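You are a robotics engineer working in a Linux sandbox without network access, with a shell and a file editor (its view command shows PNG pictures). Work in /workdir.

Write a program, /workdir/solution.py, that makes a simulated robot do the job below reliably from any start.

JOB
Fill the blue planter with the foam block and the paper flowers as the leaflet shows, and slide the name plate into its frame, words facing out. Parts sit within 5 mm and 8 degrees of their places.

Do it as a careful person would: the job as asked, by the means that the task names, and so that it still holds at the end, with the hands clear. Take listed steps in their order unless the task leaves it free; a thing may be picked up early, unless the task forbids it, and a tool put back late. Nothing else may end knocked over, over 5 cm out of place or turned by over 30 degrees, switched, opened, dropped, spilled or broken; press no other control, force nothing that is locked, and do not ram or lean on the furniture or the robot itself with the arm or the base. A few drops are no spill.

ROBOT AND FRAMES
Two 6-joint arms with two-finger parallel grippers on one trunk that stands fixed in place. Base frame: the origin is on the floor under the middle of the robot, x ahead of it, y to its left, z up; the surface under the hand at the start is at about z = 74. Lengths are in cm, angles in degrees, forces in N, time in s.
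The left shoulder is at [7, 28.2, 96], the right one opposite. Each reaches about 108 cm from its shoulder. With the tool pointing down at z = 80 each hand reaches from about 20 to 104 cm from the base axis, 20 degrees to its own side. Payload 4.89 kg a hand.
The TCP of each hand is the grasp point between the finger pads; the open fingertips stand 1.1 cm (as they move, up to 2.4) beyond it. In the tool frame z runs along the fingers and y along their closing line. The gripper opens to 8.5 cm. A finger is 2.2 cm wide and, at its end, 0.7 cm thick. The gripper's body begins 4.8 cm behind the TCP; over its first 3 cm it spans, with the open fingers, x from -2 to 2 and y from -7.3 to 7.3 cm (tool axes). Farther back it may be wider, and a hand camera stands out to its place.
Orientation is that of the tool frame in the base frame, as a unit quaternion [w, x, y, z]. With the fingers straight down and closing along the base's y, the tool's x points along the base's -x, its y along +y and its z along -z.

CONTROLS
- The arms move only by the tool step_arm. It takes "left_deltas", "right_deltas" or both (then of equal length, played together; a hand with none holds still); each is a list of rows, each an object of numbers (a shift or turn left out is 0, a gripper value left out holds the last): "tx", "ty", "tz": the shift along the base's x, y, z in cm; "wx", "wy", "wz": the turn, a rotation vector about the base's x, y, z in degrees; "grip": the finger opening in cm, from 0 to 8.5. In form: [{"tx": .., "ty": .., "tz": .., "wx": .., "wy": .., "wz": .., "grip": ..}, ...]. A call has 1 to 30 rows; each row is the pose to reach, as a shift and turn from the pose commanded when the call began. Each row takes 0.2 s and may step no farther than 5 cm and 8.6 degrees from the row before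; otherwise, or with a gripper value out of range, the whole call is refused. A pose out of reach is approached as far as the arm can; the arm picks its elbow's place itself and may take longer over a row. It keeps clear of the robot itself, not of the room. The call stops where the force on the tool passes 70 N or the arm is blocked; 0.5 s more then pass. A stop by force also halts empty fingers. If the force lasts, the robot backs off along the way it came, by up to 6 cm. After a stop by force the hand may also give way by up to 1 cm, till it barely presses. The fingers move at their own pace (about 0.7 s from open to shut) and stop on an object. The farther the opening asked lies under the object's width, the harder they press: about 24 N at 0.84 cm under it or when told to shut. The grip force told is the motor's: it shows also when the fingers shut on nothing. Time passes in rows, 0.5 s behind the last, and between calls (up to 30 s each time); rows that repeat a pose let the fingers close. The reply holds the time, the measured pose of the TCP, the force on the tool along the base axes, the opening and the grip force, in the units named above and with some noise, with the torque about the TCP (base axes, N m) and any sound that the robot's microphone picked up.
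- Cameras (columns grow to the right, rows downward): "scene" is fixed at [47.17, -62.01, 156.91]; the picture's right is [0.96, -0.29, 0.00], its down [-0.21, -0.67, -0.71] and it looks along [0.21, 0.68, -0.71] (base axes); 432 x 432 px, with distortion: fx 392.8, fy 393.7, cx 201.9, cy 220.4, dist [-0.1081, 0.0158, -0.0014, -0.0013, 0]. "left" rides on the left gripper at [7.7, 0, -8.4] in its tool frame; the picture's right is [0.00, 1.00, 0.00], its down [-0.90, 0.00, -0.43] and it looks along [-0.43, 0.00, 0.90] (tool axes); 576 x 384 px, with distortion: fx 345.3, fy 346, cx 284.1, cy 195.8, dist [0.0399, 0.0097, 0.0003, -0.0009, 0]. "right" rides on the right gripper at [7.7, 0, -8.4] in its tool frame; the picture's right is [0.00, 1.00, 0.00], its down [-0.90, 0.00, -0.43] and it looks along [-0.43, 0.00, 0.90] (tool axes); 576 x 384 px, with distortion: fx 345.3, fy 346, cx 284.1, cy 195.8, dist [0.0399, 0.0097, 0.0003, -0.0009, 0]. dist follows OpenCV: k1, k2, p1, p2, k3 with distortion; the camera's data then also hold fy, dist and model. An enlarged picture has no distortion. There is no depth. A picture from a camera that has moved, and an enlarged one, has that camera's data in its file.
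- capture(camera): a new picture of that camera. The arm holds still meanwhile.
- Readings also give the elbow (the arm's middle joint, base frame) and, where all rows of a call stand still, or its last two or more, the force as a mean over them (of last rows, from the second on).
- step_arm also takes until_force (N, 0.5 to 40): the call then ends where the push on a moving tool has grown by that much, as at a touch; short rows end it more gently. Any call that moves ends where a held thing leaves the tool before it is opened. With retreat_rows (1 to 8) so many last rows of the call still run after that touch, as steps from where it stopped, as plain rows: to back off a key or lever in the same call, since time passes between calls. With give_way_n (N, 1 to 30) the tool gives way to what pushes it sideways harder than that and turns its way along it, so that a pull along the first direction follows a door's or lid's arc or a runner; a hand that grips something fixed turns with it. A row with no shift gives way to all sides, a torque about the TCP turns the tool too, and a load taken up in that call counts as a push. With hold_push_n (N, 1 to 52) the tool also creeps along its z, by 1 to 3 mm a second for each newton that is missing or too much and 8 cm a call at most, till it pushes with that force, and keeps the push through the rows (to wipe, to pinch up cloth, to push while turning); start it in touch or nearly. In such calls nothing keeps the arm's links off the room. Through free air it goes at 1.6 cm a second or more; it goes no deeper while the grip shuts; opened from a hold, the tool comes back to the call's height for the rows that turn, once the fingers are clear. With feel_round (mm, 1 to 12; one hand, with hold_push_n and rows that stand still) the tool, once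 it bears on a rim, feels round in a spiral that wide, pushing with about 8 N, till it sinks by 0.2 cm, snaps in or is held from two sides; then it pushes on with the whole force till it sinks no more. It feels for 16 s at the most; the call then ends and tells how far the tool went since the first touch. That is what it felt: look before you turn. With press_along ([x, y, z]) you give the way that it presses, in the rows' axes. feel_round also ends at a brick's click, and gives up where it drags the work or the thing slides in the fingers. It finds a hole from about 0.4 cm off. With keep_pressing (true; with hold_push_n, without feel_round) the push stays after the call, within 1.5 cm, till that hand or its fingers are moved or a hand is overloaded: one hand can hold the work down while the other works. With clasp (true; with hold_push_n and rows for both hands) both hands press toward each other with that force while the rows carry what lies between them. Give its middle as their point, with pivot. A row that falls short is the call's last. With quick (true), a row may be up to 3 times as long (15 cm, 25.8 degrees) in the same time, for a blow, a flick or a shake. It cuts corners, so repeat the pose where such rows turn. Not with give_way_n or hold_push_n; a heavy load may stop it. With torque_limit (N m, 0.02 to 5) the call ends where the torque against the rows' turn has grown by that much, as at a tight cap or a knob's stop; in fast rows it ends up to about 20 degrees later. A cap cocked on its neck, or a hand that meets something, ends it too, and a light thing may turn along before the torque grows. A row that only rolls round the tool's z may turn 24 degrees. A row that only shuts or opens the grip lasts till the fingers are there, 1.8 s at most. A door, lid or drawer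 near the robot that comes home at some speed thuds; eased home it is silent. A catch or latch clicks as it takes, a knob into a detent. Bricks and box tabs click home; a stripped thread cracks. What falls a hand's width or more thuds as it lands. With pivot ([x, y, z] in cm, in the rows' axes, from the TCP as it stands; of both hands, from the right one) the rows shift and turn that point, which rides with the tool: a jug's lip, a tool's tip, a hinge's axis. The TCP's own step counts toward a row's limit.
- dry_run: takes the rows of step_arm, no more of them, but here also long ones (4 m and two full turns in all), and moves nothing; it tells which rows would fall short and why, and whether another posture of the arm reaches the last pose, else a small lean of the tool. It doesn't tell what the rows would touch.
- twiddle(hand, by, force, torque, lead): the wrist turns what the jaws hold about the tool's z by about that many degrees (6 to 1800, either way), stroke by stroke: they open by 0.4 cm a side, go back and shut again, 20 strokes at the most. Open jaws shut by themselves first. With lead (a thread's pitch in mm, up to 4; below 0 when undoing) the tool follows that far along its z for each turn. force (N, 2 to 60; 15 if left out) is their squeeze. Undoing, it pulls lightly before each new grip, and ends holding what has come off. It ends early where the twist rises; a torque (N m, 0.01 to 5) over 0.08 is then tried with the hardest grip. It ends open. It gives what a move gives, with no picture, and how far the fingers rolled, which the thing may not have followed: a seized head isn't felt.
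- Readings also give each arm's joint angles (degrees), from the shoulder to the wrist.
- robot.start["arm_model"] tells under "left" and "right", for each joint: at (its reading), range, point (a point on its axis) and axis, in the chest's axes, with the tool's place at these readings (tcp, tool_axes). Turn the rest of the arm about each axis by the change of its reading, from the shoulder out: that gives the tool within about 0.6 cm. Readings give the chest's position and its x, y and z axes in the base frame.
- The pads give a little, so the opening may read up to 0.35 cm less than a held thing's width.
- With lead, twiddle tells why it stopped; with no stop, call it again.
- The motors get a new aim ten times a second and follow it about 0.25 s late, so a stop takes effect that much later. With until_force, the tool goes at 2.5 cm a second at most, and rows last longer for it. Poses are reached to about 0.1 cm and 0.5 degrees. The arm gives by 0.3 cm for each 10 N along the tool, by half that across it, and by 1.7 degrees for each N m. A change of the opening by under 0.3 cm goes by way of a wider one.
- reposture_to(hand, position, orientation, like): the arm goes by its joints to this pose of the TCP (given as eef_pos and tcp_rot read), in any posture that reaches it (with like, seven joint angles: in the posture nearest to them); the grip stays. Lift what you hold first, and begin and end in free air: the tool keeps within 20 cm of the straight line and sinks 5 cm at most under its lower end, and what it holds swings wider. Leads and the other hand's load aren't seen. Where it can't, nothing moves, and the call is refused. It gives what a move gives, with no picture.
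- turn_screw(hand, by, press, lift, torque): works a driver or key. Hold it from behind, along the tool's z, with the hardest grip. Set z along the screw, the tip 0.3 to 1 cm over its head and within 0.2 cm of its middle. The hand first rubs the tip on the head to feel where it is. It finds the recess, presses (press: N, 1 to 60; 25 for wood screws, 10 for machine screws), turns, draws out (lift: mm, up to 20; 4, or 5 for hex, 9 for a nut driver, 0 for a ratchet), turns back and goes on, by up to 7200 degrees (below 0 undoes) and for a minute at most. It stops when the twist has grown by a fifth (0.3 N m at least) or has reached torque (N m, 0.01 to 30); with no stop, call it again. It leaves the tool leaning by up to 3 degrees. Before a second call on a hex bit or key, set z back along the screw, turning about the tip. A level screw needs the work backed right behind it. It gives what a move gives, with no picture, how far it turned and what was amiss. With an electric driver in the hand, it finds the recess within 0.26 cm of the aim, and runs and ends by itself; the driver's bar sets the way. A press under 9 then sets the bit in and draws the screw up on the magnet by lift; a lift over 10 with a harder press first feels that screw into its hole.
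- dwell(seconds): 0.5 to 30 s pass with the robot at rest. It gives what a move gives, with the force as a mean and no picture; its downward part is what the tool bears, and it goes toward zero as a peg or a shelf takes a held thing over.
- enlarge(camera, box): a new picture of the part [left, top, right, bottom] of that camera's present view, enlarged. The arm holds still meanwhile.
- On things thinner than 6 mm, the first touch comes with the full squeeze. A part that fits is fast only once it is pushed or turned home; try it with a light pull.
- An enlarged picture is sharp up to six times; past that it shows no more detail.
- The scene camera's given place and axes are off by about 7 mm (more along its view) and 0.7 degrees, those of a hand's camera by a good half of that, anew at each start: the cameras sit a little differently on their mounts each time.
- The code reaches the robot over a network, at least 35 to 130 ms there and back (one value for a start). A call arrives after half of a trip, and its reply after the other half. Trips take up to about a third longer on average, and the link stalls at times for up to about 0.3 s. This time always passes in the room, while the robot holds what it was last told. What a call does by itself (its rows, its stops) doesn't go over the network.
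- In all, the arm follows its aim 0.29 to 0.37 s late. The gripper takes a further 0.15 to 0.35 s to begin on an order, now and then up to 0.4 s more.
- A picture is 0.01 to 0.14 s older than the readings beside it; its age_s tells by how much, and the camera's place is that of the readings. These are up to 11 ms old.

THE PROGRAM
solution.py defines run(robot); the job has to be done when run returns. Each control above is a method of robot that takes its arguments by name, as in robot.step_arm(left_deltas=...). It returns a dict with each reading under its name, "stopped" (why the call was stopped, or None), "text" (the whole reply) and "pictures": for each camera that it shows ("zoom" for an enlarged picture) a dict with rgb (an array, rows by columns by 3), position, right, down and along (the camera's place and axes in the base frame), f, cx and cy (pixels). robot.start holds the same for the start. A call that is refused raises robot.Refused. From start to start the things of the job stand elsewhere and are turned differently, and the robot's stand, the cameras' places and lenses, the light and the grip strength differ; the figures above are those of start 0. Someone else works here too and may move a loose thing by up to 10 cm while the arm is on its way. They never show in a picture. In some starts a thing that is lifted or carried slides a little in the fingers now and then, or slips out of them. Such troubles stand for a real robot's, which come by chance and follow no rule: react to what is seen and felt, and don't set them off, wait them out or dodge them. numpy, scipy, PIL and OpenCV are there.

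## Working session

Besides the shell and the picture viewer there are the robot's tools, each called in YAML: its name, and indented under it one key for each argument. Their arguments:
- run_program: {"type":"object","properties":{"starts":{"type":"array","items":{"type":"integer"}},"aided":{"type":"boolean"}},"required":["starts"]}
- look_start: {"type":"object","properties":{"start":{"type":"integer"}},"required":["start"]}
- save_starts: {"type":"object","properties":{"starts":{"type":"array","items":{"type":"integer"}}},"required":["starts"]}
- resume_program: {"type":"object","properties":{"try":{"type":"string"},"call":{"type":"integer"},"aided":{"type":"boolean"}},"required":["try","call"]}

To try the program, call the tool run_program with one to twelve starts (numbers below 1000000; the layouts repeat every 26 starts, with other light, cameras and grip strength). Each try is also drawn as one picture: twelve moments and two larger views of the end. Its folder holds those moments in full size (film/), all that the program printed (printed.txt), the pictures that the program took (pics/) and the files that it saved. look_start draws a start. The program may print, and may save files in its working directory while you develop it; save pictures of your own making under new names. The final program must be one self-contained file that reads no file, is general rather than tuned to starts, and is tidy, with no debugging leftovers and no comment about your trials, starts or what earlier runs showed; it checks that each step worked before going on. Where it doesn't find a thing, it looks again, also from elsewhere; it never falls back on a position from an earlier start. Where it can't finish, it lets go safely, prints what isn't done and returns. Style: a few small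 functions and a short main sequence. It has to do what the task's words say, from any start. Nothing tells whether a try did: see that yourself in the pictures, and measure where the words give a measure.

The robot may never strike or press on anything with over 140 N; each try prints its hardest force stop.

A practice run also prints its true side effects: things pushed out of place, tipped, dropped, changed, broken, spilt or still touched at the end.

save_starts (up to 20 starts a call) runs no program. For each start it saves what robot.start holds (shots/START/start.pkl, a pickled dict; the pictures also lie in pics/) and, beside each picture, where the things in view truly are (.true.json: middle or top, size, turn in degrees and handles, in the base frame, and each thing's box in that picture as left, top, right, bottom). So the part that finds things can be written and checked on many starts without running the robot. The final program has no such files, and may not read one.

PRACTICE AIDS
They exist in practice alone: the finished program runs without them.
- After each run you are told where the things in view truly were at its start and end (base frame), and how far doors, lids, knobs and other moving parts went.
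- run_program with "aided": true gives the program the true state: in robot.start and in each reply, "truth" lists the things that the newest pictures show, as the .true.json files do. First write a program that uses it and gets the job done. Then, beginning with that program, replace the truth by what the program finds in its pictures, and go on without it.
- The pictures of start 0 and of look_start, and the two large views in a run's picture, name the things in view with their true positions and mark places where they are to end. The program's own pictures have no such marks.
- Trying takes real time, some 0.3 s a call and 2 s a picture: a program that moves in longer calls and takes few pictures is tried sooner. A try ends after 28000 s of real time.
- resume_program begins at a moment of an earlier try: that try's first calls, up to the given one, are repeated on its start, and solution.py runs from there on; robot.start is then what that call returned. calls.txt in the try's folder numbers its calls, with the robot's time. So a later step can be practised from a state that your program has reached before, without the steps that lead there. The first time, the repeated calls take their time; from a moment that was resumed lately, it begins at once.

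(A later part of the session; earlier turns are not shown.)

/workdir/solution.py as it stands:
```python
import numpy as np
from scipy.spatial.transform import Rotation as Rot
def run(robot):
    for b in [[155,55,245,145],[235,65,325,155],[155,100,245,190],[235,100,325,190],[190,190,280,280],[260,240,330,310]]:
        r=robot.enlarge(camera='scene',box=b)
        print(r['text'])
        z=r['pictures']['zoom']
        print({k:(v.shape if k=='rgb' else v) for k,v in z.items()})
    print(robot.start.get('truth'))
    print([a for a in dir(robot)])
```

run_program:
  starts: [17]
  aided: true

```text
start 17: the program ran to its end; ended at 1 s after 6 calls; force stops 0; side effects: none; picture: runs/003_start17/film.png
truly, at the start (base frame, cm): blue planter middle [73.4, -6.5, 76.3], turned -90.0 degrees; dry foam block middle [62.3, -1.6, 76.6], turned -73.0 degrees; red crepe tulip middle [68.9, 3.7, 80.5], turned 64.0 degrees; yellow crepe tulip middle [53.2, 19.3, 75.2], turned -173.0 degrees; purple crepe tulip middle [82.1, 25.4, 75.0], turned 40.0 degrees; orange crepe tulip middle [80.7, 15.1, 75.2], turned 2.0 degrees; white crepe daisy middle [85.1, 3.4, 75.2], turned -94.0 degrees; pink crepe daisy middle [85.2, -17.7, 75.2], turned -165.0 degrees; white crepe daisy middle [64.6, -39.8, 75.2], turned 59.0 degrees; name plate middle [59.8, -28.5, 76.9], turned -90.0 degrees; slotted block middle [59.8, -28.5, 74.9], turned -90.0 degrees; stem block middle [70.8, 17.0, 76.2], turned -90.0 degrees; black shafted roller middle [75.8, -50.5, 80.8], turned -90.0 degrees; stem block middle [74.8, -30.0, 75.7], turned -90.0 degrees; brass bush middle [64.8, -51.0, 74.9], turned -90.0 degrees; silver shafted roller middle [75.8, -57.5,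 80.4], turned -90.0 degrees
truly, at the end (base frame, cm): blue planter middle [73.4, -6.5, 76.3], turned -90.0 degrees; dry foam block middle [62.3, -1.6, 76.6], turned -73.0 degrees; red crepe tulip middle [68.9, 3.7, 80.5], turned 64.0 degrees; yellow crepe tulip middle [53.2, 19.3, 75.2], turned -173.0 degrees; purple crepe tulip middle [82.1, 25.4, 75.0], turned 40.0 degrees; orange crepe tulip middle [80.7, 15.1, 75.2], turned 2.0 degrees; white crepe daisy middle [85.1, 3.4, 75.2], turned -94.0 degrees; pink crepe daisy middle [85.2, -17.7, 75.2], turned -165.0 degrees; white crepe daisy middle [64.6, -39.8, 75.2], turned 59.0 degrees; name plate middle [59.8, -28.5, 76.9], turned -90.0 degrees; slotted block middle [59.8, -28.5, 74.9], turned -90.0 degrees; stem block middle [70.8, 17.0, 76.2], turned -90.0 degrees; black shafted roller middle [75.8, -50.5, 80.8], turned -90.0 degrees; stem block middle [74.8, -30.0, 75.7], turned -90.0 degrees; brass bush middle [64.8, -51.0, 74.9], turned -90.0 degrees; silver shafted roller middle [75.8, -57.5, 80.4], turned -90.0 degrees
[62.3, -1.6, 76.6], 'size': [21.0, 5.2, 5.2], 'yaw': -73.0, 'tilt': 0, 'foot_top_z': [74.0, 79.2]}, {'name': 'red crepe tulip', 'centre': [68.9, 3.7, 80.5], 'size': [3.7, 3.7, 18.0], 'yaw': 64.0, 'tilt': 119, 'foot_top_z': [74.1, 86.9]}, {'name': 'yellow crepe tulip', 'centre': [53.2, 19.3, 75.2], 'size': [3.7, 3.7, 18.0], 'yaw': -173.0, 'tilt': 84, 'foot_top_z': [71.7, 78.7]}, {'name': 'purple crepe tulip', 'centre': [82.1, 25.4, 75.0], 'size': [3.7, 3.7, 18.0], 'yaw': 40.0, 'tilt': 83, 'foot_top_z': [71.6, 78.4]}, {'name': 'orange crepe tulip', 'centre': [80.7, 15.1, 75.2], 'size': [3.7, 3.7, 18.0], 'yaw': 2.0, 'tilt': 84, 'foot_top_z': [72.0, 78.3]}, {'name': 'white crepe daisy', 'centre':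 [85.1, 3.4, 75.2], 'size': [4.3, 4.1, 7.1], 'yaw': -94.0, 'tilt': 73, 'foot_top_z': [72.2, 78.2]}, {'name': 'pink crepe daisy', 'centre': [85.2, -17.7, 75.2], 'size': [4.3, 4.1, 7.1], 'yaw': -165.0, 'tilt': 73, 'foot_top_z': [72.2, 78.2]}, {'name': 'white crepe daisy', 'centre': [64.6, -39.8, 75.2], 'size': [4.3, 4.1, 7.1], 'yaw': 59.0, 'tilt': 73, 'foot_top_z': [72.2, 78.2]}, {'name': 'name plate', 'centre': [59.8, -28.5, 76.9], 'size': [8.0, 0.3, 4.4], 'yaw': -90.0, 'tilt': 0, 'foot_top_z': [74.7, 79.1]}, {'name': 'slotted block', 'centre': [59.8, -28.5, 74.9], 'size': [10.0, 5.0, 1.8], 'yaw': -90.0, 'tilt': 0, 'foot_top_z': [74.0, 75.8]}, {'name': 'stem block', 'centre': [70.8, 17.0, 76.2], 'size': [13.0, 13.0, 4.4], 'yaw': -90.0, 'tilt': 0, 'foot_top_z': [74.0, 78.4]}, {'name': 'black shafted roller', 'centre': [75.8, -50.5, 80.8], 'size': [2.9, 2.9, 12.1], 'yaw': -90.0, 'tilt': 0, 'foot_top_z': [74.8, 86.9]}, {'name': 'stem block', 'centre': [74.8, -30.0, 75.7], 'size': [14.0, 13.0, 3.4], 'yaw': -90.0, 'tilt': 0, 'foot_top_z': [74.0, 77.4]}, {'name': 'brass bush', 'centre': [64.8, -51.0, 74.9], 'size': [2.2, 2.1, 1.8], 'yaw': -90.0, 'tilt': 0, 'foot_top_z': [74.0, 75.8]}, {'name': 'silver shafted roller', 'centre': [75.8, -57.5, 80.4], 'size': [2.9, 2.9, 11.2], 'yaw': -90.0, 'tilt': 0, 'foot_top_z': [74.8, 86.0]}]
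['Refused', '__class__', '__delattr__', '__dict__', '__dir__', '__doc__', '__eq__', '__firstlineno__', '__format__', '__ge__', '__getattr__', '__getattribute__', '__getstate__', '__gt__', '__hash__', '__init__', '__init_subclass__', '__le__', '__lt__', '__module__', '__ne__', '__new__', '__reduce__', '__reduce_ex__', '__repr__', '__setattr__', '__sizeof__', '__static_attributes__', '__str__', '__subclasshook__', '__weakref__', '_answer', '_n', 'start']
```

```bash
cd /workdir; ls -R runs/003_start17 | head -50; head -c 1800 runs/003_start17/printed.txt; cat runs/003_start17/calls.txt; python3 -c "
import cv2,glob,numpy as np
fs=sorted(glob.glob('runs/003_start17/pics/*zoom*.png'));print(fs)
ims=[cv2.resize(cv2.imread(f),(560,560)) for f in fs]
cv2.imwrite('tmp/a.png',np.vstack([np.hstack(ims[:3]),np.hstack(ims[3:6])]))"
```

```text
runs/003_start17:
calls.txt
film
film.png
pics
printed.txt
solution.py

runs/003_start17/film:
00_0s.png
01_0s.png
02_0s.png
03_0s.png
04_0s.png
05_0s.png
06_1s.png
07_1s.png
08_1s.png
09_1s.png
10_1s.png
11_1s.png

runs/003_start17/pics:
000_left.json
000_left.png
000_right.json
000_right.png
000_scene.json
000_scene.png
001_zoom.json
001_zoom.png
002_zoom.json
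002_zoom.png
003_zoom.json
003_zoom.png
004_zoom.json
004_zoom.png
005_zoom.json
005_zoom.png
006_zoom.json
006_zoom.png
4.73 times; it has an f, cx and cy of its own
{'position': array([ 24.48,  -9.18, 219.38]), 'right': array([ 0.1285, -0.9917,  0.    ]), 'down': array([-0.9393, -0.1217, -0.3208]), 'along': array([ 0.3182,  0.0412, -0.9471]), 'f': 2592.9, 'cx': 224.7, 'cy': 788.3, 'age_s': 0.096, 'rgb': (432, 432, 3)}
4.71 times; it has an f, cx and cy of its own
{'position': array([ 24.48,  -9.18, 219.38]), 'right': array([ 0.1285, -0.9917,  0.    ]), 'down': array([-0.9393, -0.1217, -0.3208]), 'along': array([ 0.3182,  0.0412, -0.9471]), 'f': 2580.3, 'cx': -156.4, 'cy': 739.8, 'age_s': 0.116, 'rgb': (432, 432, 3)}
4.77 times; it has an f, cx and cy of its own
{'position': array([ 24.48,  -9.18, 219.38]), 'right': array([ 0.1285, -0.9917,  0.    ]), 'down': array([-0.9393, -0.1217, -0.3208]), 'along': array([ 0.3182,  0.0412, -0.9471]), 'f': 2615.7, 'cx': 224.8, 'cy': 576.5, 'age_s': 0.094, 'rgb': (432, 432, 3)}
4.73 times; it has an f, cx and cy of its own
{'position': array([ 24.48,  -9.18, 219.38]), 'right': array([ 0.1285, -0.9917,  0.    ]), 'down': array([-0.9393, -0.1217, -0.3208]), 'along': array([ 0.3182,  0.0412, -0.9471]), 'f': 2590.4, 'cx': -156.5, 'cy': 574.5, 'age_s': 0.094, 'rgb': (432, 432, 3)}
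4.78 times; it has an f, cx and cy of its own
{'position': array([ 24.48,  -9.18, 219.38]), 'right': array([ 0.1285, -0.9917,  0.    ]), 'down': array([-0.9393, -0.1217, -0.3208]), 'along': array([ 0.3182,  0.0412, -0.9471]), 'f': 2620.9, 'cx': 56.8, 'cy': 145.9, 'age_s': 0.094, 'rgb': (432, 432, 3)}
6.06 times; it has an f, cx and cy of its own
{'position': array([ 24.48,  -9.18, 219.38]), 'right': array([ 0.1285, -0.9917,  0.    ]), 'down': array([-0.9393, -0.1217, -0.3208]), 'along': array([ 0.3182,  0.0412, -0.9471]), 'f': 3322.7, 'cx': -353.0, 'cy': -117.4, 'age_s': 0.115, '1 0.1 s enlarge
2 0.2 s enlarge
3 0.3 s enlarge
4 0.4 s enlarge
5 0.5 s enlarge
6 0.6 s enlarge
['runs/003_start17/pics/001_zoom.png', 'runs/003_start17/pics/002_zoom.png', 'runs/003_start17/pics/003_zoom.png', 'runs/003_start17/pics/004_zoom.png', 'runs/003_start17/pics/005_zoom.png', 'runs/003_start17/pics/006_zoom.png']
```

View /workdir/tmp/a.png

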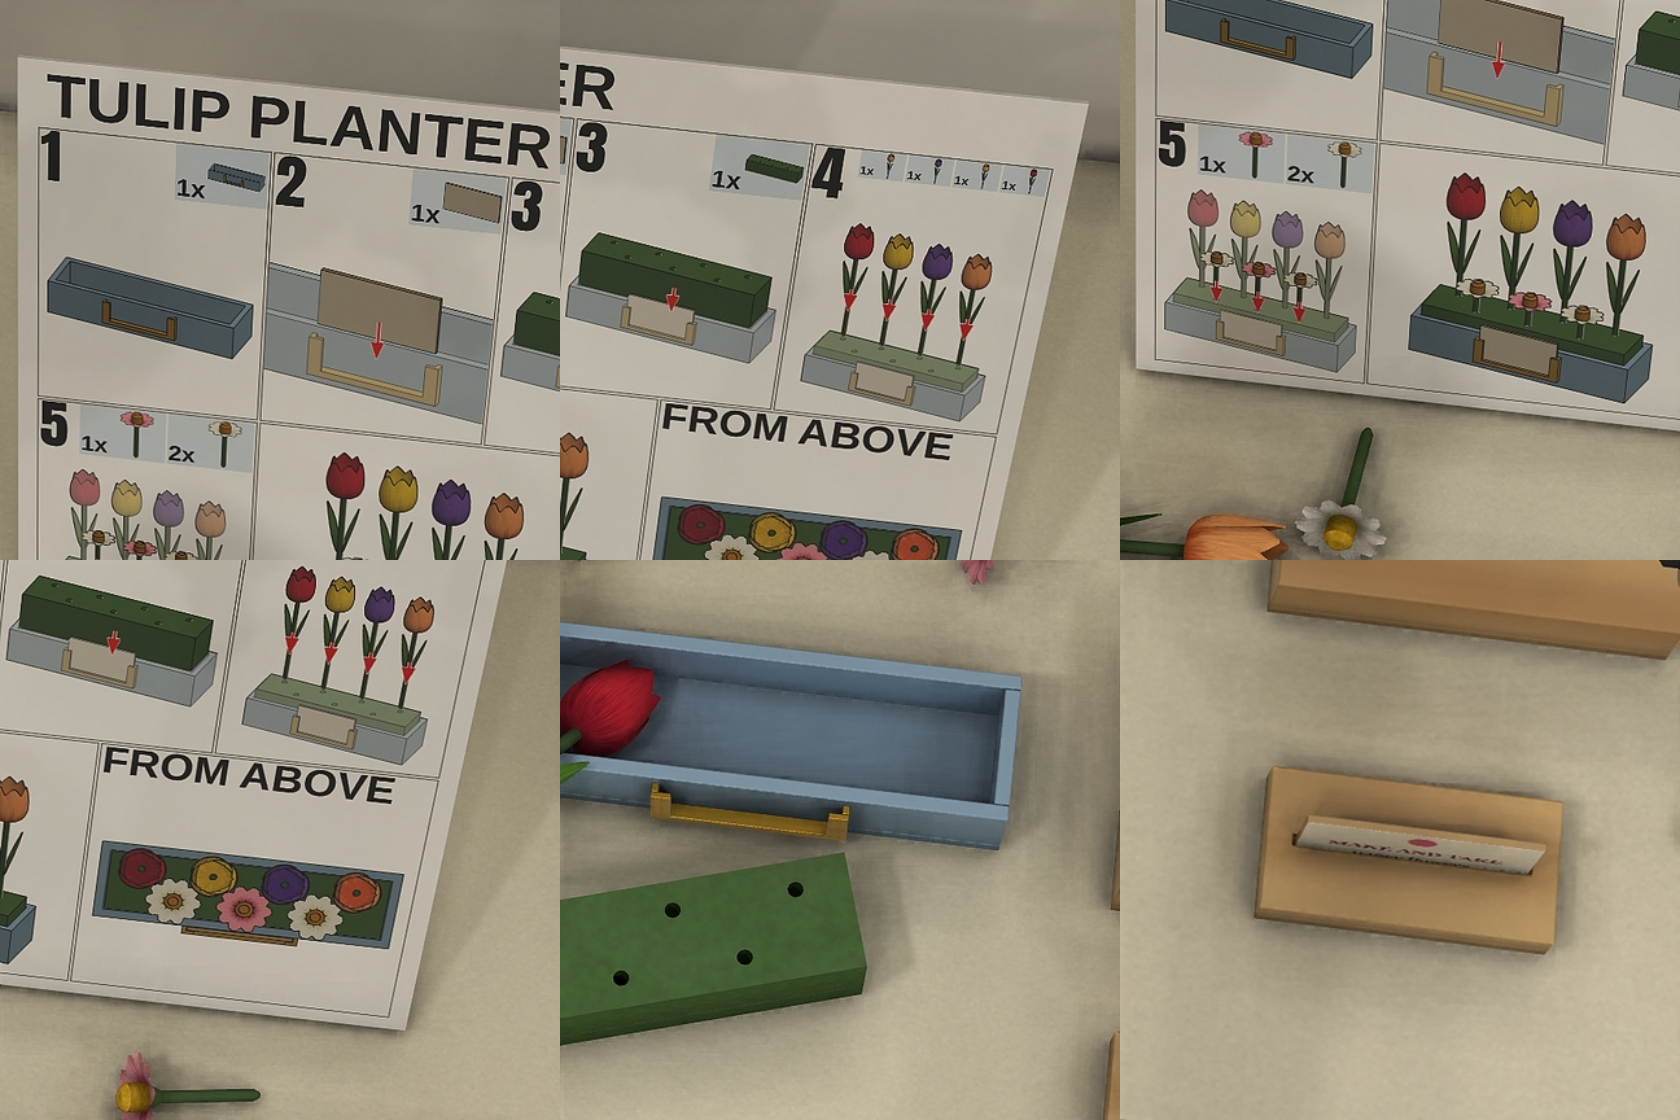

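```bash
cd /workdir; mkdir -p dev; cat > dev/base.py <<'E'
import numpy as np, cv2, pickle
from scipy.spatial.transform import Rotation as Rot
def unit(v):
    v=np.asarray(v,float); return v/np.linalg.norm(v)
def frame(z,x):
    z=unit(z); x=unit(np.asarray(x,float)-np.dot(x,z)*z); return np.column_stack([x,np.cross(z,x),z])
def rot(axis,deg): return Rot.from_rotvec(unit(axis)*np.radians(deg)).as_matrix()
DOWN=frame([0,0,-1],[-1,0,0])
class Rig:
    def __init__(s,robot):
        s.robot=robot; s.r=robot.start; s.cmd={h:s.pose(h) for h in('left','right')}; s.n=0
    def pose(s,h):
        q=s.r[h+'_tcp_rot']; return np.array(s.r[h+'_eef_pos']),Rot.from_quat([*q[1:],q[0]]).as_matrix()
    def go(s,h,p=None,R=None,grip=None,step=4.,turn=8.,**kw):
        p0,R0=s.cmd[h]; p=p0 if p is None else np.array(p,float); R=R0 if R is None else R
        w=Rot.from_matrix(R@R0.T).as_rotvec(degrees=True); d=p-p0
        n=int(max(1,np.ceil(np.linalg.norm(d)/step),np.ceil(np.linalg.norm(w)/turn)))
        for a in range(0,n,30):
            rows=[]
            for k in range(1,min(30,n-a)+1):
                row=dict(zip(['tx','ty','tz','wx','wy','wz'],map(float,np.r_[d,w]*k/n)))
                if grip is not None: row['grip']=grip
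                rows.append(row)
            s.r=s.robot.step_arm(**{h+'_deltas':rows},**kw)
            if s.r['stopped']:
                print('STOP',s.r['stopped']); s.cmd[h]=s.pose(h); return False
        s.cmd[h]=(p,R)
        e=np.linalg.norm(s.pose(h)[0]-p)
        if e>.3: print('short',h,p,s.pose(h)[0],s.r['text'][-400:]); s.cmd[h]=s.pose(h)
        return True
    def aim(s,h,target,dist,az,el):
        """camera looks at target from azimuth az, elevation el, camera on the low side"""
        a,e=np.radians([az,el]); back=np.array([np.cos(a)*np.cos(e),np.sin(a)*np.cos(e),np.sin(e)])
        R=rot([0,0,1],az-180)@rot([0,1,0],-(90-el-25.5))@DOWN
        s.go(h,np.array(target)+back*dist-R@[7.7,0,-8.4],R)
    def shot(s,cam,name,box=None):
        r=s.robot.capture(camera=cam) if box is None else s.robot.enlarge(camera=cam,box=[int(b) for b in box])
        pic=r['pictures'][cam if box is None else 'zoom']
        pickle.dump(dict(pic=pic,state={k:v for k,v in s.r.items() if k!='pictures'},truth=r.get('truth'),cam=cam),open(f'{name}.pkl','wb'))
        return pic
    def zoom(s,cam,name,k=2.):
        return s.shot(cam,name,[284-288/k,196-192/k,284+288/k,196+192/k])
E
cat > dev/p1.py <<'E'
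def run(robot):
    g=Rig(robot)
    g.go('left',[55,40,110])
    # daisy
    g.aim('right',[60,-27,75.2],22,180,89); print(g.r['text']); print(g.r.keys(), g.r['pictures'].keys()); g.zoom('right','daisy_top',3)
    g.aim('right',[60,-27,75.2],20,205,45); g.zoom('right','daisy_obl',3)
    g.aim('right',[59.8,-18.5,77],20,180,45); g.zoom('right','plate_obl',2.2)
    g.aim('right',[59.8,-18.5,77],20,180,89); g.zoom('right','plate_top',2.2)
    g.aim('right',[69.5,3.5,77],22,180,89); g.zoom('right','frame_top',3); g.shot('right','planter_top')
    g.aim('right',[69.5,3.5,77],22,215,55); g.zoom('right','frame_obl',2.5)
    g.aim('right',[63.9,8.3,79],25,180,89); g.zoom('right','foam_top',1.5)
    g.go('right',[55,-30,105],DOWN)
    g.aim('left',[54.2,20.6,75.2],28,147,89); g.zoom('left','tulip_top',2)
    g.aim('left',[54.2,20.6,75.2],28,147,45); g.zoom('left','tulip_obl',2)
    g.aim('left',[54.2,20.6,75.2],28,237,45); g.zoom('left','tulip_obl2',2)
    g.aim('left',[70.8,27,78],25,180,89); g.zoom('left','block_top',1.5)
E
cat dev/base.py dev/p1.py > solution.py
```

```text
(no output)
```

run_program:
  starts: [0]

```text
start 0: the program ran to its end; ended at 31 s after 25 calls; force stops 0; side effects: none; picture: runs/004_start0/film.png
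truly, at the start (base frame, cm): blue planter middle [73.4, 3.5, 76.3], turned -90.0 degrees; dry foam block middle [63.9, 8.3, 76.6], turned -80.0 degrees; red crepe tulip middle [80.5, 35.8, 75.2], turned 11.0 degrees; yellow crepe tulip middle [84.9, 13.1, 75.2], turned -157.0 degrees; purple crepe tulip middle [86.7, 22.8, 75.2], turned -166.0 degrees; orange crepe tulip middle [54.2, 20.6, 75.2], turned -33.0 degrees; white crepe daisy middle [80.3, -32.9, 75.2], turned -125.0 degrees; pink crepe daisy middle [60.0, -27.0, 75.2], turned 25.0 degrees; white crepe daisy middle [85.5, -24.7, 75.2], turned 73.0 degrees; name plate middle [59.8, -18.5, 76.9], turned -90.0 degrees; slotted block middle [59.8, -18.5, 74.9], turned -90.0 degrees; stem block middle [74.8, -20.0, 75.7], turned -90.0 degrees; stem block middle [70.8, 27.0, 76.2], turned -90.0 degrees; brass bush middle [64.8, -41.0, 74.9], turned -90.0 degrees; black shafted roller middle [75.8, -40.5, 80.8], turned -90.0 degrees; brass bush middle [64.8, -47.0, 74.9], turned -90.0 degrees
truly, at the end (base frame, cm): blue planter middle [73.4, 3.5, 76.3], turned -90.0 degrees; dry foam block middle [63.9, 8.3, 76.6], turned -80.0 degrees; red crepe tulip middle [80.5, 35.8, 75.2], turned 11.0 degrees; yellow crepe tulip middle [84.9, 13.1, 75.2], turned -157.0 degrees; purple crepe tulip middle [86.7, 22.8, 75.2], turned -166.0 degrees; orange crepe tulip middle [54.2, 20.6, 75.2], turned -33.0 degrees; white crepe daisy middle [80.3, -32.9, 75.2], turned -125.0 degrees; pink crepe daisy middle [60.0, -27.0, 75.2], turned 25.0 degrees; white crepe daisy middle [85.5, -24.7, 75.2], turned 73.0 degrees; name plate middle [59.8, -18.5, 76.9], turned -90.0 degrees; stem block middle [70.8, 27.0, 76.2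], turned -90.0 degrees; slotted block middle [59.8, -18.5, 74.9], turned -90.0 degrees; brass bush middle [64.8, -41.0, 74.9], turned -90.0 degrees; black shafted roller middle [75.8, -40.5, 80.8], turned -90.0 degrees; leaflet middle [99.7, 3.5, 87.3], turned -90.0 degrees; brass bush middle [64.8, -47.0, 74.9], turned -90.0 degrees

right_ft_torque: [-0.04, 0.02, 0.03]
right_finger_gap: 8.52
right_grip_force: 0.1
right_joint angles: [10.1, 0.8, 0.0, 97.4, 98.3, 89.9, 10.1]
right_elbow: [6.6, -41.34, 138.64]
left joints allow a turn about the tool's z of: [160.0, -180.0]
chest position: [0.0, -0.0, 95.99]
chest axes: [[1.0, 0.0001, 0.0], [-0.0001, 1.0, 0.0], [0.0, 0.0, 1.0]]
time: 3.4
left_eef_pos: [54.58, 40.23, 109.96]
left_tcp_rot: [0.0, 0.0, 1.0, 0.0]
left_wrist_force: [-0.2, 0.6, -0.2]
left_ft_torque: [0.0, -0.04, 0.01]
left_finger_gap: 8.51
left_grip_force: 0.0
left_joint angles: [-13.9, -3.0, 0.0, 99.3, 96.3, 90.0, -13.9]
left_elbow: [4.06, 40.76, 138.36]
right_eef_pos: [62.97, -26.83, 86.52]
right_tcp_rot: [-0.212, -0.001, 0.977, 0.0]
right_wrist_force: [-0.2, 0.1, 0.1]
right_ft_torque: [-0.03, -0.02, 0.03]
right_finger_gap: 8.52
right_grip_force: 0.2
right_joint angles: [1.5, 34.0, 0.0, 84.2, 93.7, 89.4, 1.3]
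right_elbow: [29.79, -40.86, 131.28]
right joints allow a turn about the tool's z of: [170.0, -170.0]
chest position: [0.0, 0.02, 95.99]
chest axes: [[1.0, 0.0, 0.0001], [0.0, 1.0, -0.0002], [-0.0001, 0.0002, 1.0]]
dict_keys(['stopped', 'text', 'time', 'left_eef_pos', 'left_tcp_rot', 'left_wrist_force', 'left_ft_torque', 'left_finger_gap', 'left_grip_force', 'left_joint angles', 'left_elbow', 'right_eef_pos', 'right_tcp_rot', 'right_wrist_force', 'right_ft_torque', 'right_finger_gap', 'right_grip_force', 'right_joint angles', 'right_elbow', "right joints allow a turn about the tool's z of", 'chest position', 'chest axes', 'pictures']) dict_keys([])
short left [56.74503907 18.9472323  92.35892282] [57.44 18.95 92.42] .0]
right_wrist_force: [0.6, -1.0, 0.1]
right_ft_torque: [-0.02, -0.04, 0.01]
right_finger_gap: 8.52
right_grip_force: 0.0
right_joint angles: [-1.6, 1.1, 0.0, 102.8, 103.6, 90.0, -1.5]
right_elbow: [6.83, -41.41, 138.37]
left joints allow a turn about the tool's z of: [150.0, -190.0]
chest position: [-0.01, -0.0, 95.99]
chest axes: [[1.0, -0.0002, 0.0001], [0.0002, 1.0, 0.0], [-0.0001, 0.0, 1.0]]
short left [46.03413911 25.90297206 89.65111416] [45.66 25.58 89.75] 0.001]
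right_wrist_force: [0.9, 0.9, 0.0]
right_ft_torque: [-0.01, 0.02, -0.04]
right_finger_gap: 8.52
right_grip_force: 0.2
right_joint angles: [-1.6, 0.8, 0.0, 103.1, 104.1, 90.1, -1.5]
right_elbow: [6.48, -41.54, 138.5]
left joints allow a turn about the tool's z of: [140.0, -210.0]
chest position: [0.01, -0.0, 95.99]
chest axes: [[1.0, 0.0001, -0.0002], [-0.0001, 1.0, 0.0], [0.0002, 0.0, 1.0]]
```

```bash
cd /workdir; ls runs/004_start0; cat > dev/mont.py <<'E'
import sys,cv2,pickle,numpy as np
def mont(ims,cols,out='tmp/a.png',w=None):
    h=max(i.shape[0] for i in ims); ww=max(i.shape[1] for i in ims)
    ims=[cv2.copyMakeBorder(i,0,h-i.shape[0],0,ww-i.shape[1],cv2.BORDER_CONSTANT) for i in ims]
    while len(ims)%cols: ims.append(ims[0]*0)
    m=np.vstack([np.hstack(ims[i:i+cols]) for i in range(0,len(ims),cols)])
    if w: m=cv2.resize(m,(w,int(m.shape[0]*w/m.shape[1])),interpolation=cv2.INTER_AREA if w<m.shape[1] else cv2.INTER_CUBIC)
    cv2.imwrite(out,m)
def load(f):
    if f.endswith('pkl'): return np.ascontiguousarray(pickle.load(open(f,'rb'))['pic']['rgb'][...,::-1])
    return cv2.imread(f)
if __name__=='__main__':
    cols=int(sys.argv[1]); w=int(sys.argv[2]); ims=[]
    for f in sys.argv[3:]:
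        im=load(f); cv2.putText(im,f.split('/')[-1][:-4],(4,16),0,.55,(0,0,255),1); ims.append(im)
    mont(ims,cols,w=w or None)
E
python3 dev/mont.py 3 0 runs/004_start0/*.pkl
```

```text
block_top.pkl
calls.txt
daisy_obl.pkl
daisy_top.pkl
film
film.png
foam_top.pkl
frame_obl.pkl
frame_top.pkl
pics
planter_top.pkl
plate_obl.pkl
plate_top.pkl
printed.txt
solution.py
tulip_obl.pkl
tulip_obl2.pkl
tulip_top.pkl
```

View /workdir/tmp/a.png

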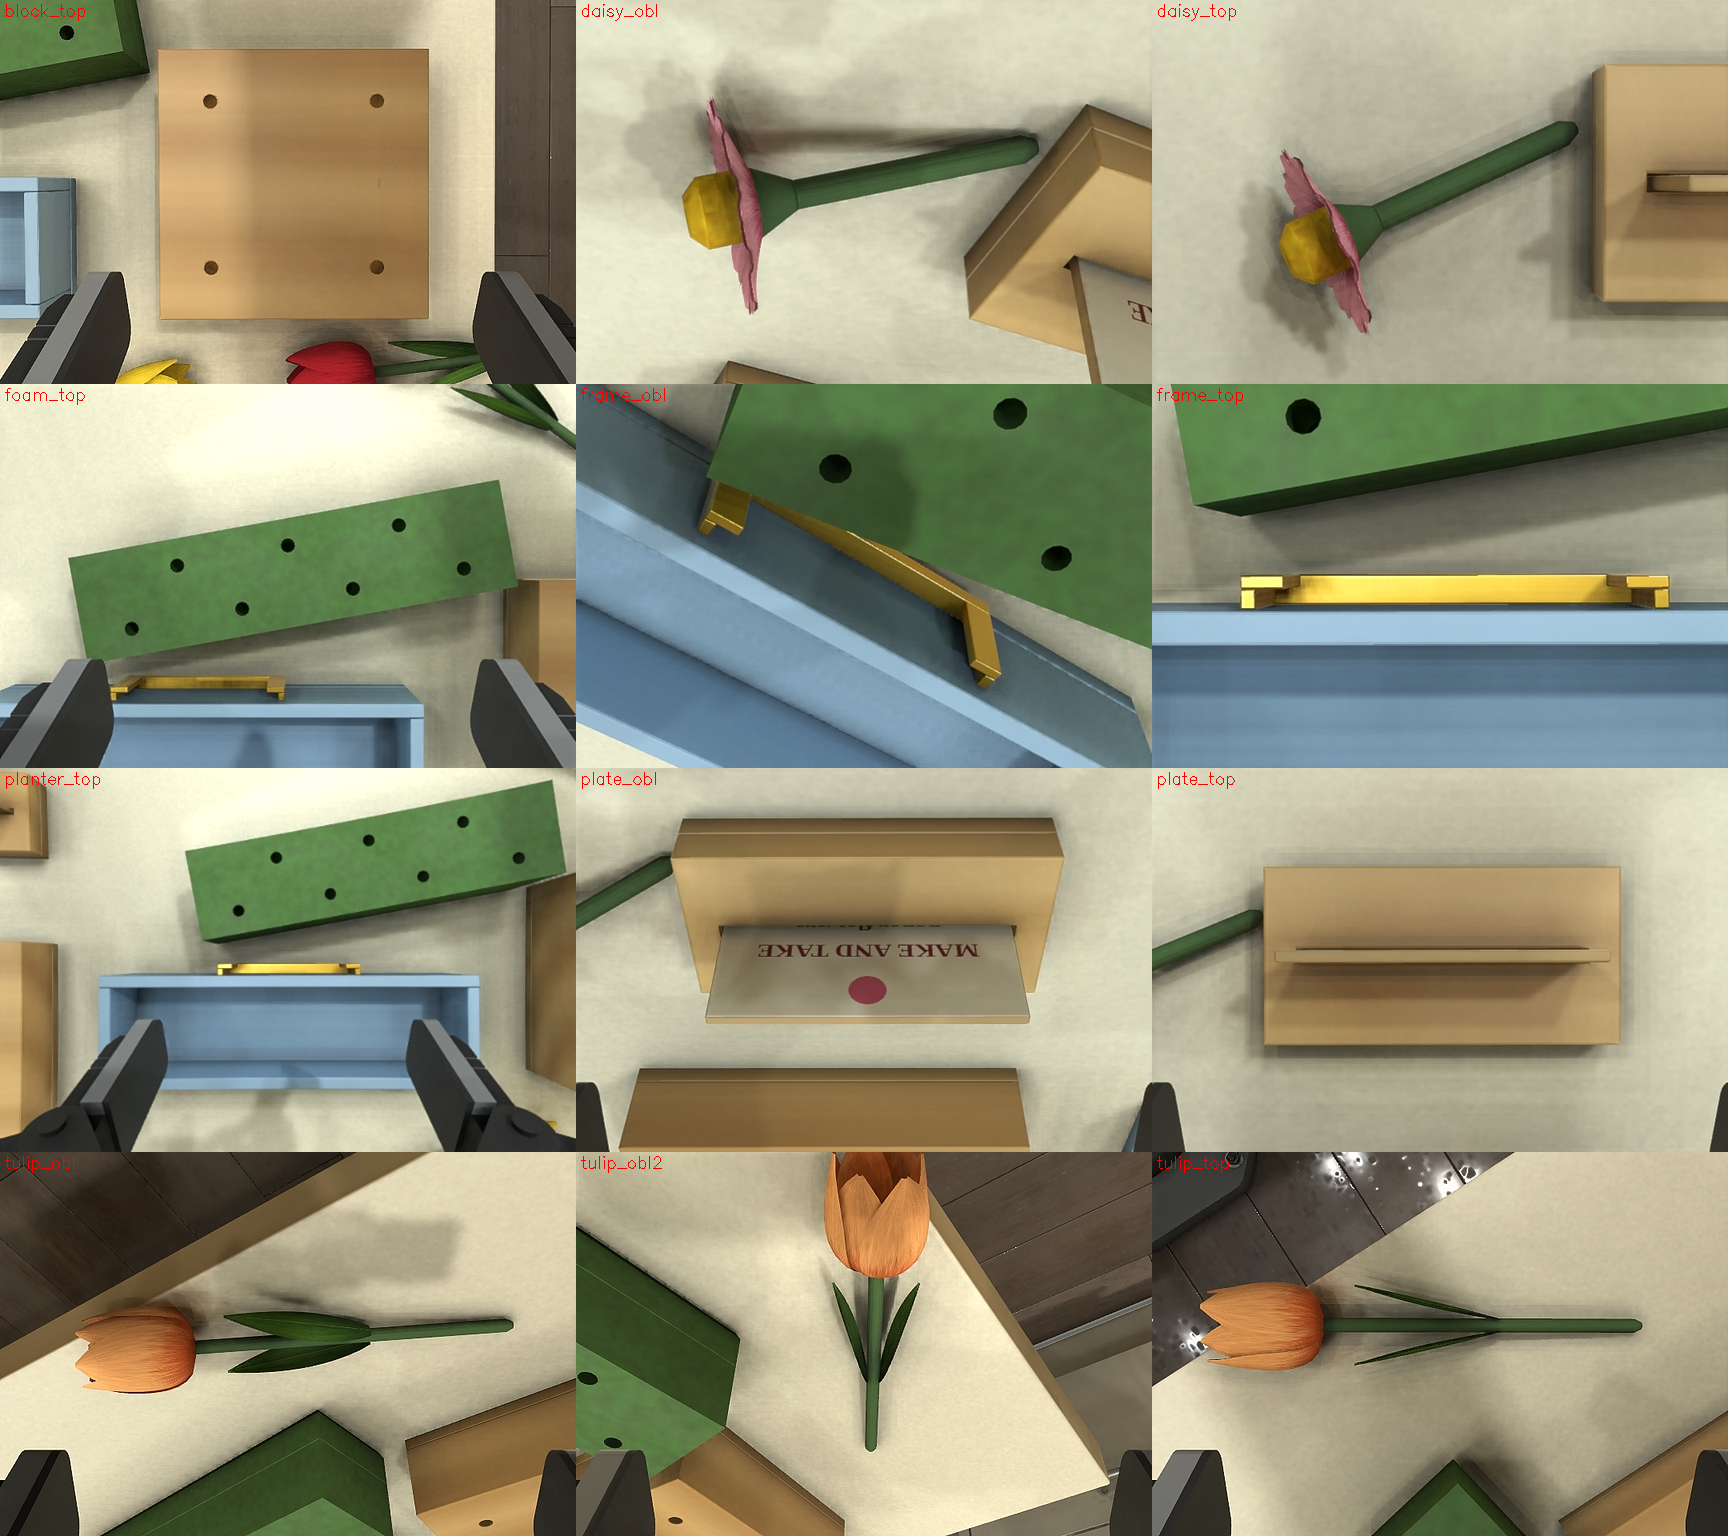

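```bash
cd /workdir; cat > dev/p2.py <<'E'
def err(g,h):
    p,R=g.pose(h); pc,Rc=g.cmd[h]
    return np.round(p-pc,2),np.round(Rot.from_matrix(R@Rc.T).as_rotvec(degrees=True),2)
def settle(g,h,n=2,show=False):
    for i in range(n):
        if show: print(g.r['time'],*err(g,h))
        g.r=g.robot.dwell(seconds=.5)
    if show: print(g.r['time'],*err(g,h))
def go2(g,h,p,R,**k):
    p0,R0=g.cmd[h]; g.go(h,p,R,**k); g.cmd[h]=(np.array(p,float),R)
def run(robot):
    g=Rig(robot)
    go2(g,'left',[55,40,110],DOWN); settle(g,'left',4,True)
    go2(g,'left',[65,30,100],DOWN,step=2); settle(g,'left',3,True)
    go2(g,'left',[55,40,110],DOWN); settle(g,'left',3,True)
    for h,o in (('right','left'),('left','right')):
        k=0
        for az,el,d in [(180,89,25),(180,60,25),(135,64,28),(90,64,25),(225,64,28),(270,64,25),(180,45,30),(120,85,20),(240,85,35)]:
            a,e=np.radians([az,el]); back=np.array([np.cos(a)*np.cos(e),np.sin(a)*np.cos(e),np.sin(e)])
            R=rot([0,0,1],az-180)@rot([0,1,0],-(90-el-25.5))@DOWN
            go2(g,h,np.array([63.9,8.3,79.2])+back*d-R@[7.7,0,-8.4],R); settle(g,h,2); print(h,az,el,*err(g,h))
            g.shot(h,f'cal_{h}_{k}'); g.zoom(h,f'calz_{h}_{k}',1.5); k+=1
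        go2(g,h,[55,-35 if h=='right' else 35,105],DOWN)
    # gripper pictures
    go2(g,'right',[65,-12,100],DOWN)
    R=frame([0,-1,-.45],[0,0,1])
    go2(g,'left',[60,25,100],frame([0,-1,-1],[0,0,1]) if False else rot([0,0,1],-90)@DOWN)
    go2(g,'left',[63,15,100],rot([0,0,1],-90)@rot([0,1,0],-62)@DOWN); settle(g,'left')
    print(g.r['text'])
    g.shot('left','grip_a')
    go2(g,'right',[65,-12,100],rot([0,0,1],90)@DOWN); settle(g,'right'); g.shot('left','grip_b')
    go2(g,'right',[65,-12,100],rot([0,0,1],90)@DOWN,grip=2.5); settle(g,'right'); g.shot('left','grip_c'); g.shot('right','self_c')
    go2(g,'right',[65,-12,100],rot([0,0,1],90)@DOWN,grip=0.6); settle(g,'right'); g.shot('left','grip_d');g.shot('right','self_d')
    go2(g,'right',[65,-12,100],DOWN); settle(g,'right'); g.shot('left','grip_e')
    print(g.r['text'])
E
cat dev/base.py dev/p2.py > solution.py
```

```text
(no output)
```

run_program:
  starts: [0]

```text
start 0: the program ran to its end; ended at 143 s after 129 calls; force stops 0; side effects: none; picture: runs/005_start0/film.png
truly, at the start (base frame, cm): blue planter middle [73.4, 3.5, 76.3], turned -90.0 degrees; dry foam block middle [63.9, 8.3, 76.6], turned -80.0 degrees; red crepe tulip middle [80.5, 35.8, 75.2], turned 11.0 degrees; yellow crepe tulip middle [84.9, 13.1, 75.2], turned -157.0 degrees; purple crepe tulip middle [86.7, 22.8, 75.2], turned -166.0 degrees; orange crepe tulip middle [54.2, 20.6, 75.2], turned -33.0 degrees; white crepe daisy middle [80.3, -32.9, 75.2], turned -125.0 degrees; pink crepe daisy middle [60.0, -27.0, 75.2], turned 25.0 degrees; white crepe daisy middle [85.5, -24.7, 75.2], turned 73.0 degrees; name plate middle [59.8, -18.5, 76.9], turned -90.0 degrees; slotted block middle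 [59.8, -18.5, 74.9], turned -90.0 degrees; stem block middle [74.8, -20.0, 75.7], turned -90.0 degrees; stem block middle [70.8, 27.0, 76.2], turned -90.0 degrees; brass bush middle [64.8, -41.0, 74.9], turned -90.0 degrees; black shafted roller middle [75.8, -40.5, 80.8], turned -90.0 degrees; brass bush middle [64.8, -47.0, 74.9], turned -90.0 degrees
truly, at the end (base frame, cm): blue planter middle [73.4, 3.5, 76.3], turned -90.0 degrees; dry foam block middle [63.9, 8.3, 76.6], turned -80.0 degrees; yellow crepe tulip middle [84.9, 13.1, 75.2], turned -157.0 degrees; purple crepe tulip middle [86.7, 22.8, 75.2], turned -166.0 degrees; orange crepe tulip middle [54.2, 20.6, 75.2], turned -33.0 degrees; white crepe daisy middle [80.3, -32.9, 75.2], turned -125.0 degrees; pink crepe daisy middle [60.0, -27.0, 75.2], turned 25.0 degrees; white crepe daisy middle [85.5, -24.7, 75.2], turned 73.0 degrees; name plate middle [59.8, -18.5, 76.9], turned -90.0 degrees; slotted block middle [59.8, -18.5, 74.9], turned -90.0 degrees; stem block middle [74.8, -20.0, 75.7], turned -90.0 degrees; stem block middle [70.8, 27.0, 76.2], turned -90.0 degrees; black shafted roller middle [75.8, -40.5, 80.8], turned -90.0 degrees; brass bush middle [64.8, -41.0, 74.9], turned -90.0 degrees; roller block middle [75.8, -44.0, 75.3], turned -90.0 degrees; leaflet middle [99.7, 3.5, 87.3], turned -90.0 degrees
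9, 0.3, 0.5]
right_ft_torque: [0.01, 0.0, -0.02]
right_finger_gap: 8.52
right_grip_force: 0.1
right_joint angles: [14.1, 25.5, 0.0, 80.9, 102.7, 88.0, -64.4]
right_elbow: [23.64, -36.79, 134.19]
right joints allow a turn about the tool's z of: [240.0, -110.0]
chest position: [0.0, -0.0, 95.99]
chest axes: [[1.0, 0.0, 0.0], [0.0, 1.0, 0.0], [0.0, 0.0, 1.0]]
short right [ 65. -12. 100.] [ 64.93 -12.49  98.48] 5, -0.4, 0.3]
right_mean force: [-0.17, -0.09, 0.35]
right_ft_torque: [-0.02, -0.01, 0.02]
right_finger_gap: 2.57
right_grip_force: 0.1
right_joint angles: [14.1, 25.6, 0.0, 80.9, 102.7, 88.0, -64.6]
right_elbow: [23.71, -37.11, 134.19]
right joints allow a turn about the tool's z of: [240.0, -110.0]
chest position: [0.0, -0.0, 95.99]
chest axes: [[1.0, 0.0, 0.0], [0.0, 1.0, 0.0], [0.0, 0.0, 1.0]]
short right [ 65. -12. 100.] [ 64.93 -12.49  98.48] [0.0, -0.7, 0.2]
right_mean force: [-0.09, 0.06, 0.03]
right_ft_torque: [0.0, -0.02, 0.02]
right_finger_gap: 0.53
right_grip_force: 0.1
right_joint angles: [14.1, 25.6, 0.0, 80.9, 102.7, 88.0, -64.6]
right_elbow: [23.71, -37.11, 134.19]
right joints allow a turn about the tool's z of: [240.0, -110.0]
chest position: [0.0, -0.0, 95.99]
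chest axes: [[1.0, 0.0, 0.0], [0.0, 1.0, 0.0], [0.0, 0.0, 1.0]]
short right [ 65. -12. 100.] [ 64.93 -12.33  98.45] 0.099, 0.994, 0.037]
right_wrist_force: [0.4, -1.6, 0.4]
right_ft_torque: [0.05, 0.0, 0.01]
right_finger_gap: 0.53
right_grip_force: 0.1
right_joint angles: [13.6, 22.9, 0.0, 86.3, 110.8, 86.2, 25.0]
right_elbow: [21.89, -37.44, 135.09]
right joints allow a turn about the tool's z of: [150.0, -200.0]
chest position: [0.0, -0.0, 95.99]
chest axes: [[1.0, 0.0, 0.0], [0.0, 1.0, 0.0], [0.0, 0.0, 1.0]]
time: 142.6
left_eef_pos: [63.04, 14.95, 100.04]
left_tcp_rot: [0.365, 0.606, 0.606, -0.364]
left_wrist_force: [0.6, -0.1, -0.1]
left_mean force: [-0.01, 0.07, 0.1]
left_ft_torque: [-0.01, 0.02, 0.0]
left_finger_gap: 8.51
left_grip_force: 0.1
left_joint angles: [-7.9, 18.9, 0.0, 105.9, 110.5, 28.8, -106.3]
left_elbow: [19.81, 43.01, 136.04]
right_eef_pos: [64.92, -12.33, 98.43]
right_tcp_rot: [0.003, 0.097, 0.995, 0.036]
right_wrist_force: [-0.3, -0.7, -0.6]
right_mean force: [-0.01, -0.13, 0.04]
right_ft_torque: [0.02, 0.0, -0.03]
right_finger_gap: 0.53
right_grip_force: 0.1
right_joint angles: [13.6, 22.9, 0.0, 86.3, 110.8, 86.2, 24.9]
right_elbow: [21.89, -37.44, 135.09]
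chest position: [0.0, -0.0, 95.99]
chest axes: [[1.0, 0.0, 0.0], [0.0, 1.0, 0.0], [0.0, 0.0, 1.0]]
```

```bash
cd /workdir; grep -E '^([0-9.]+ \[|right [0-9]|left [0-9]|STOP)' runs/005_start0/printed.txt; python3 dev/mont.py 3 1500 runs/005_start0/grip_*.pkl runs/005_start0/self_d.pkl
```

```text
1.3 [-0.4   0.2  -0.06] [-0.23 -0.11  0.  ]
2.4 [-0.4   0.2  -0.05] [0. 0. 0.]
3.5 [-0.4   0.21 -0.05] [0. 0. 0.]
4.6 [-0.4   0.2  -0.05] [0. 0. 0.]
5.7 [-0.4   0.21 -0.05] [0. 0. 0.]
8.2 [-0.08  0.11  0.02] [0. 0. 0.]
9.3 [-0.1   0.15  0.03] [0. 0. 0.]
10.4 [-0.1   0.15  0.02] [0. 0. 0.]
11.5 [-0.1   0.15  0.02] [0. 0. 0.]
13.2 [ 0.   -0.05 -0.13] [-0.11 -0.23  0.  ]
14.3 [-0.03 -0.07 -0.06] [0. 0. 0.]
15.4 [-0.03 -0.07 -0.06] [0. 0. 0.]
16.5 [-0.03 -0.07 -0.06] [0. 0. 0.]
right 180 89 [-0.26  0.   -0.06] [ 0.16 -0.26  0.2 ]
right 180 60 [-0.26  0.14 -0.01] [-0.01  0.03  0.23]
right 135 64 [ 0.02  0.06 -0.11] [-0.14  0.06  0.08]
right 90 64 [ 0.02 -0.04 -0.07] [ 0.09 -0.08  0.  ]
right 225 64 [-0.07  0.03  0.08] [ 0.03  0.02 -0.23]
right 270 64 [-0.12  0.02 -0.12] [ 0.31  0.16 -0.16]
right 180 45 [-0.04  0.06  0.07] [-0.15 -0.08  0.21]
right 120 85 [0.03 0.03 0.1 ] [-0.07 -0.12  0.04]
right 240 85 [-0.02 -0.65 -1.62] [  0.35  -0.26 -11.92]
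left 180 89 [ 0.25  0.13 -0.12] [-0.25 -0.13 -0.06]
left 180 60 [ 0.03  0.07 -0.05] [0.23 0.03 0.01]
left 135 64 [ 0.05  0.07 -0.04] [0.12 0.08 0.08]
left 90 64 [-0.07  0.   -0.01] [ 0.09 -0.08  0.  ]
left 225 64 [ 0.08 -0.09 -0.09] [ 0.14  0.06 -0.23]
left 270 64 [0.02 0.08 0.01] [ 0.07 -0.08 -0.08]
left 180 45 [-0.04  0.04  0.13] [ 0.09 -0.31  0.13]
left 120 85 [-0.04 -0.13  0.13] [ 0.04  0.1  -0.1 ]
left 240 85 [-0.07 -0.02 -0.07] [0.21 0.11 0.07]
```

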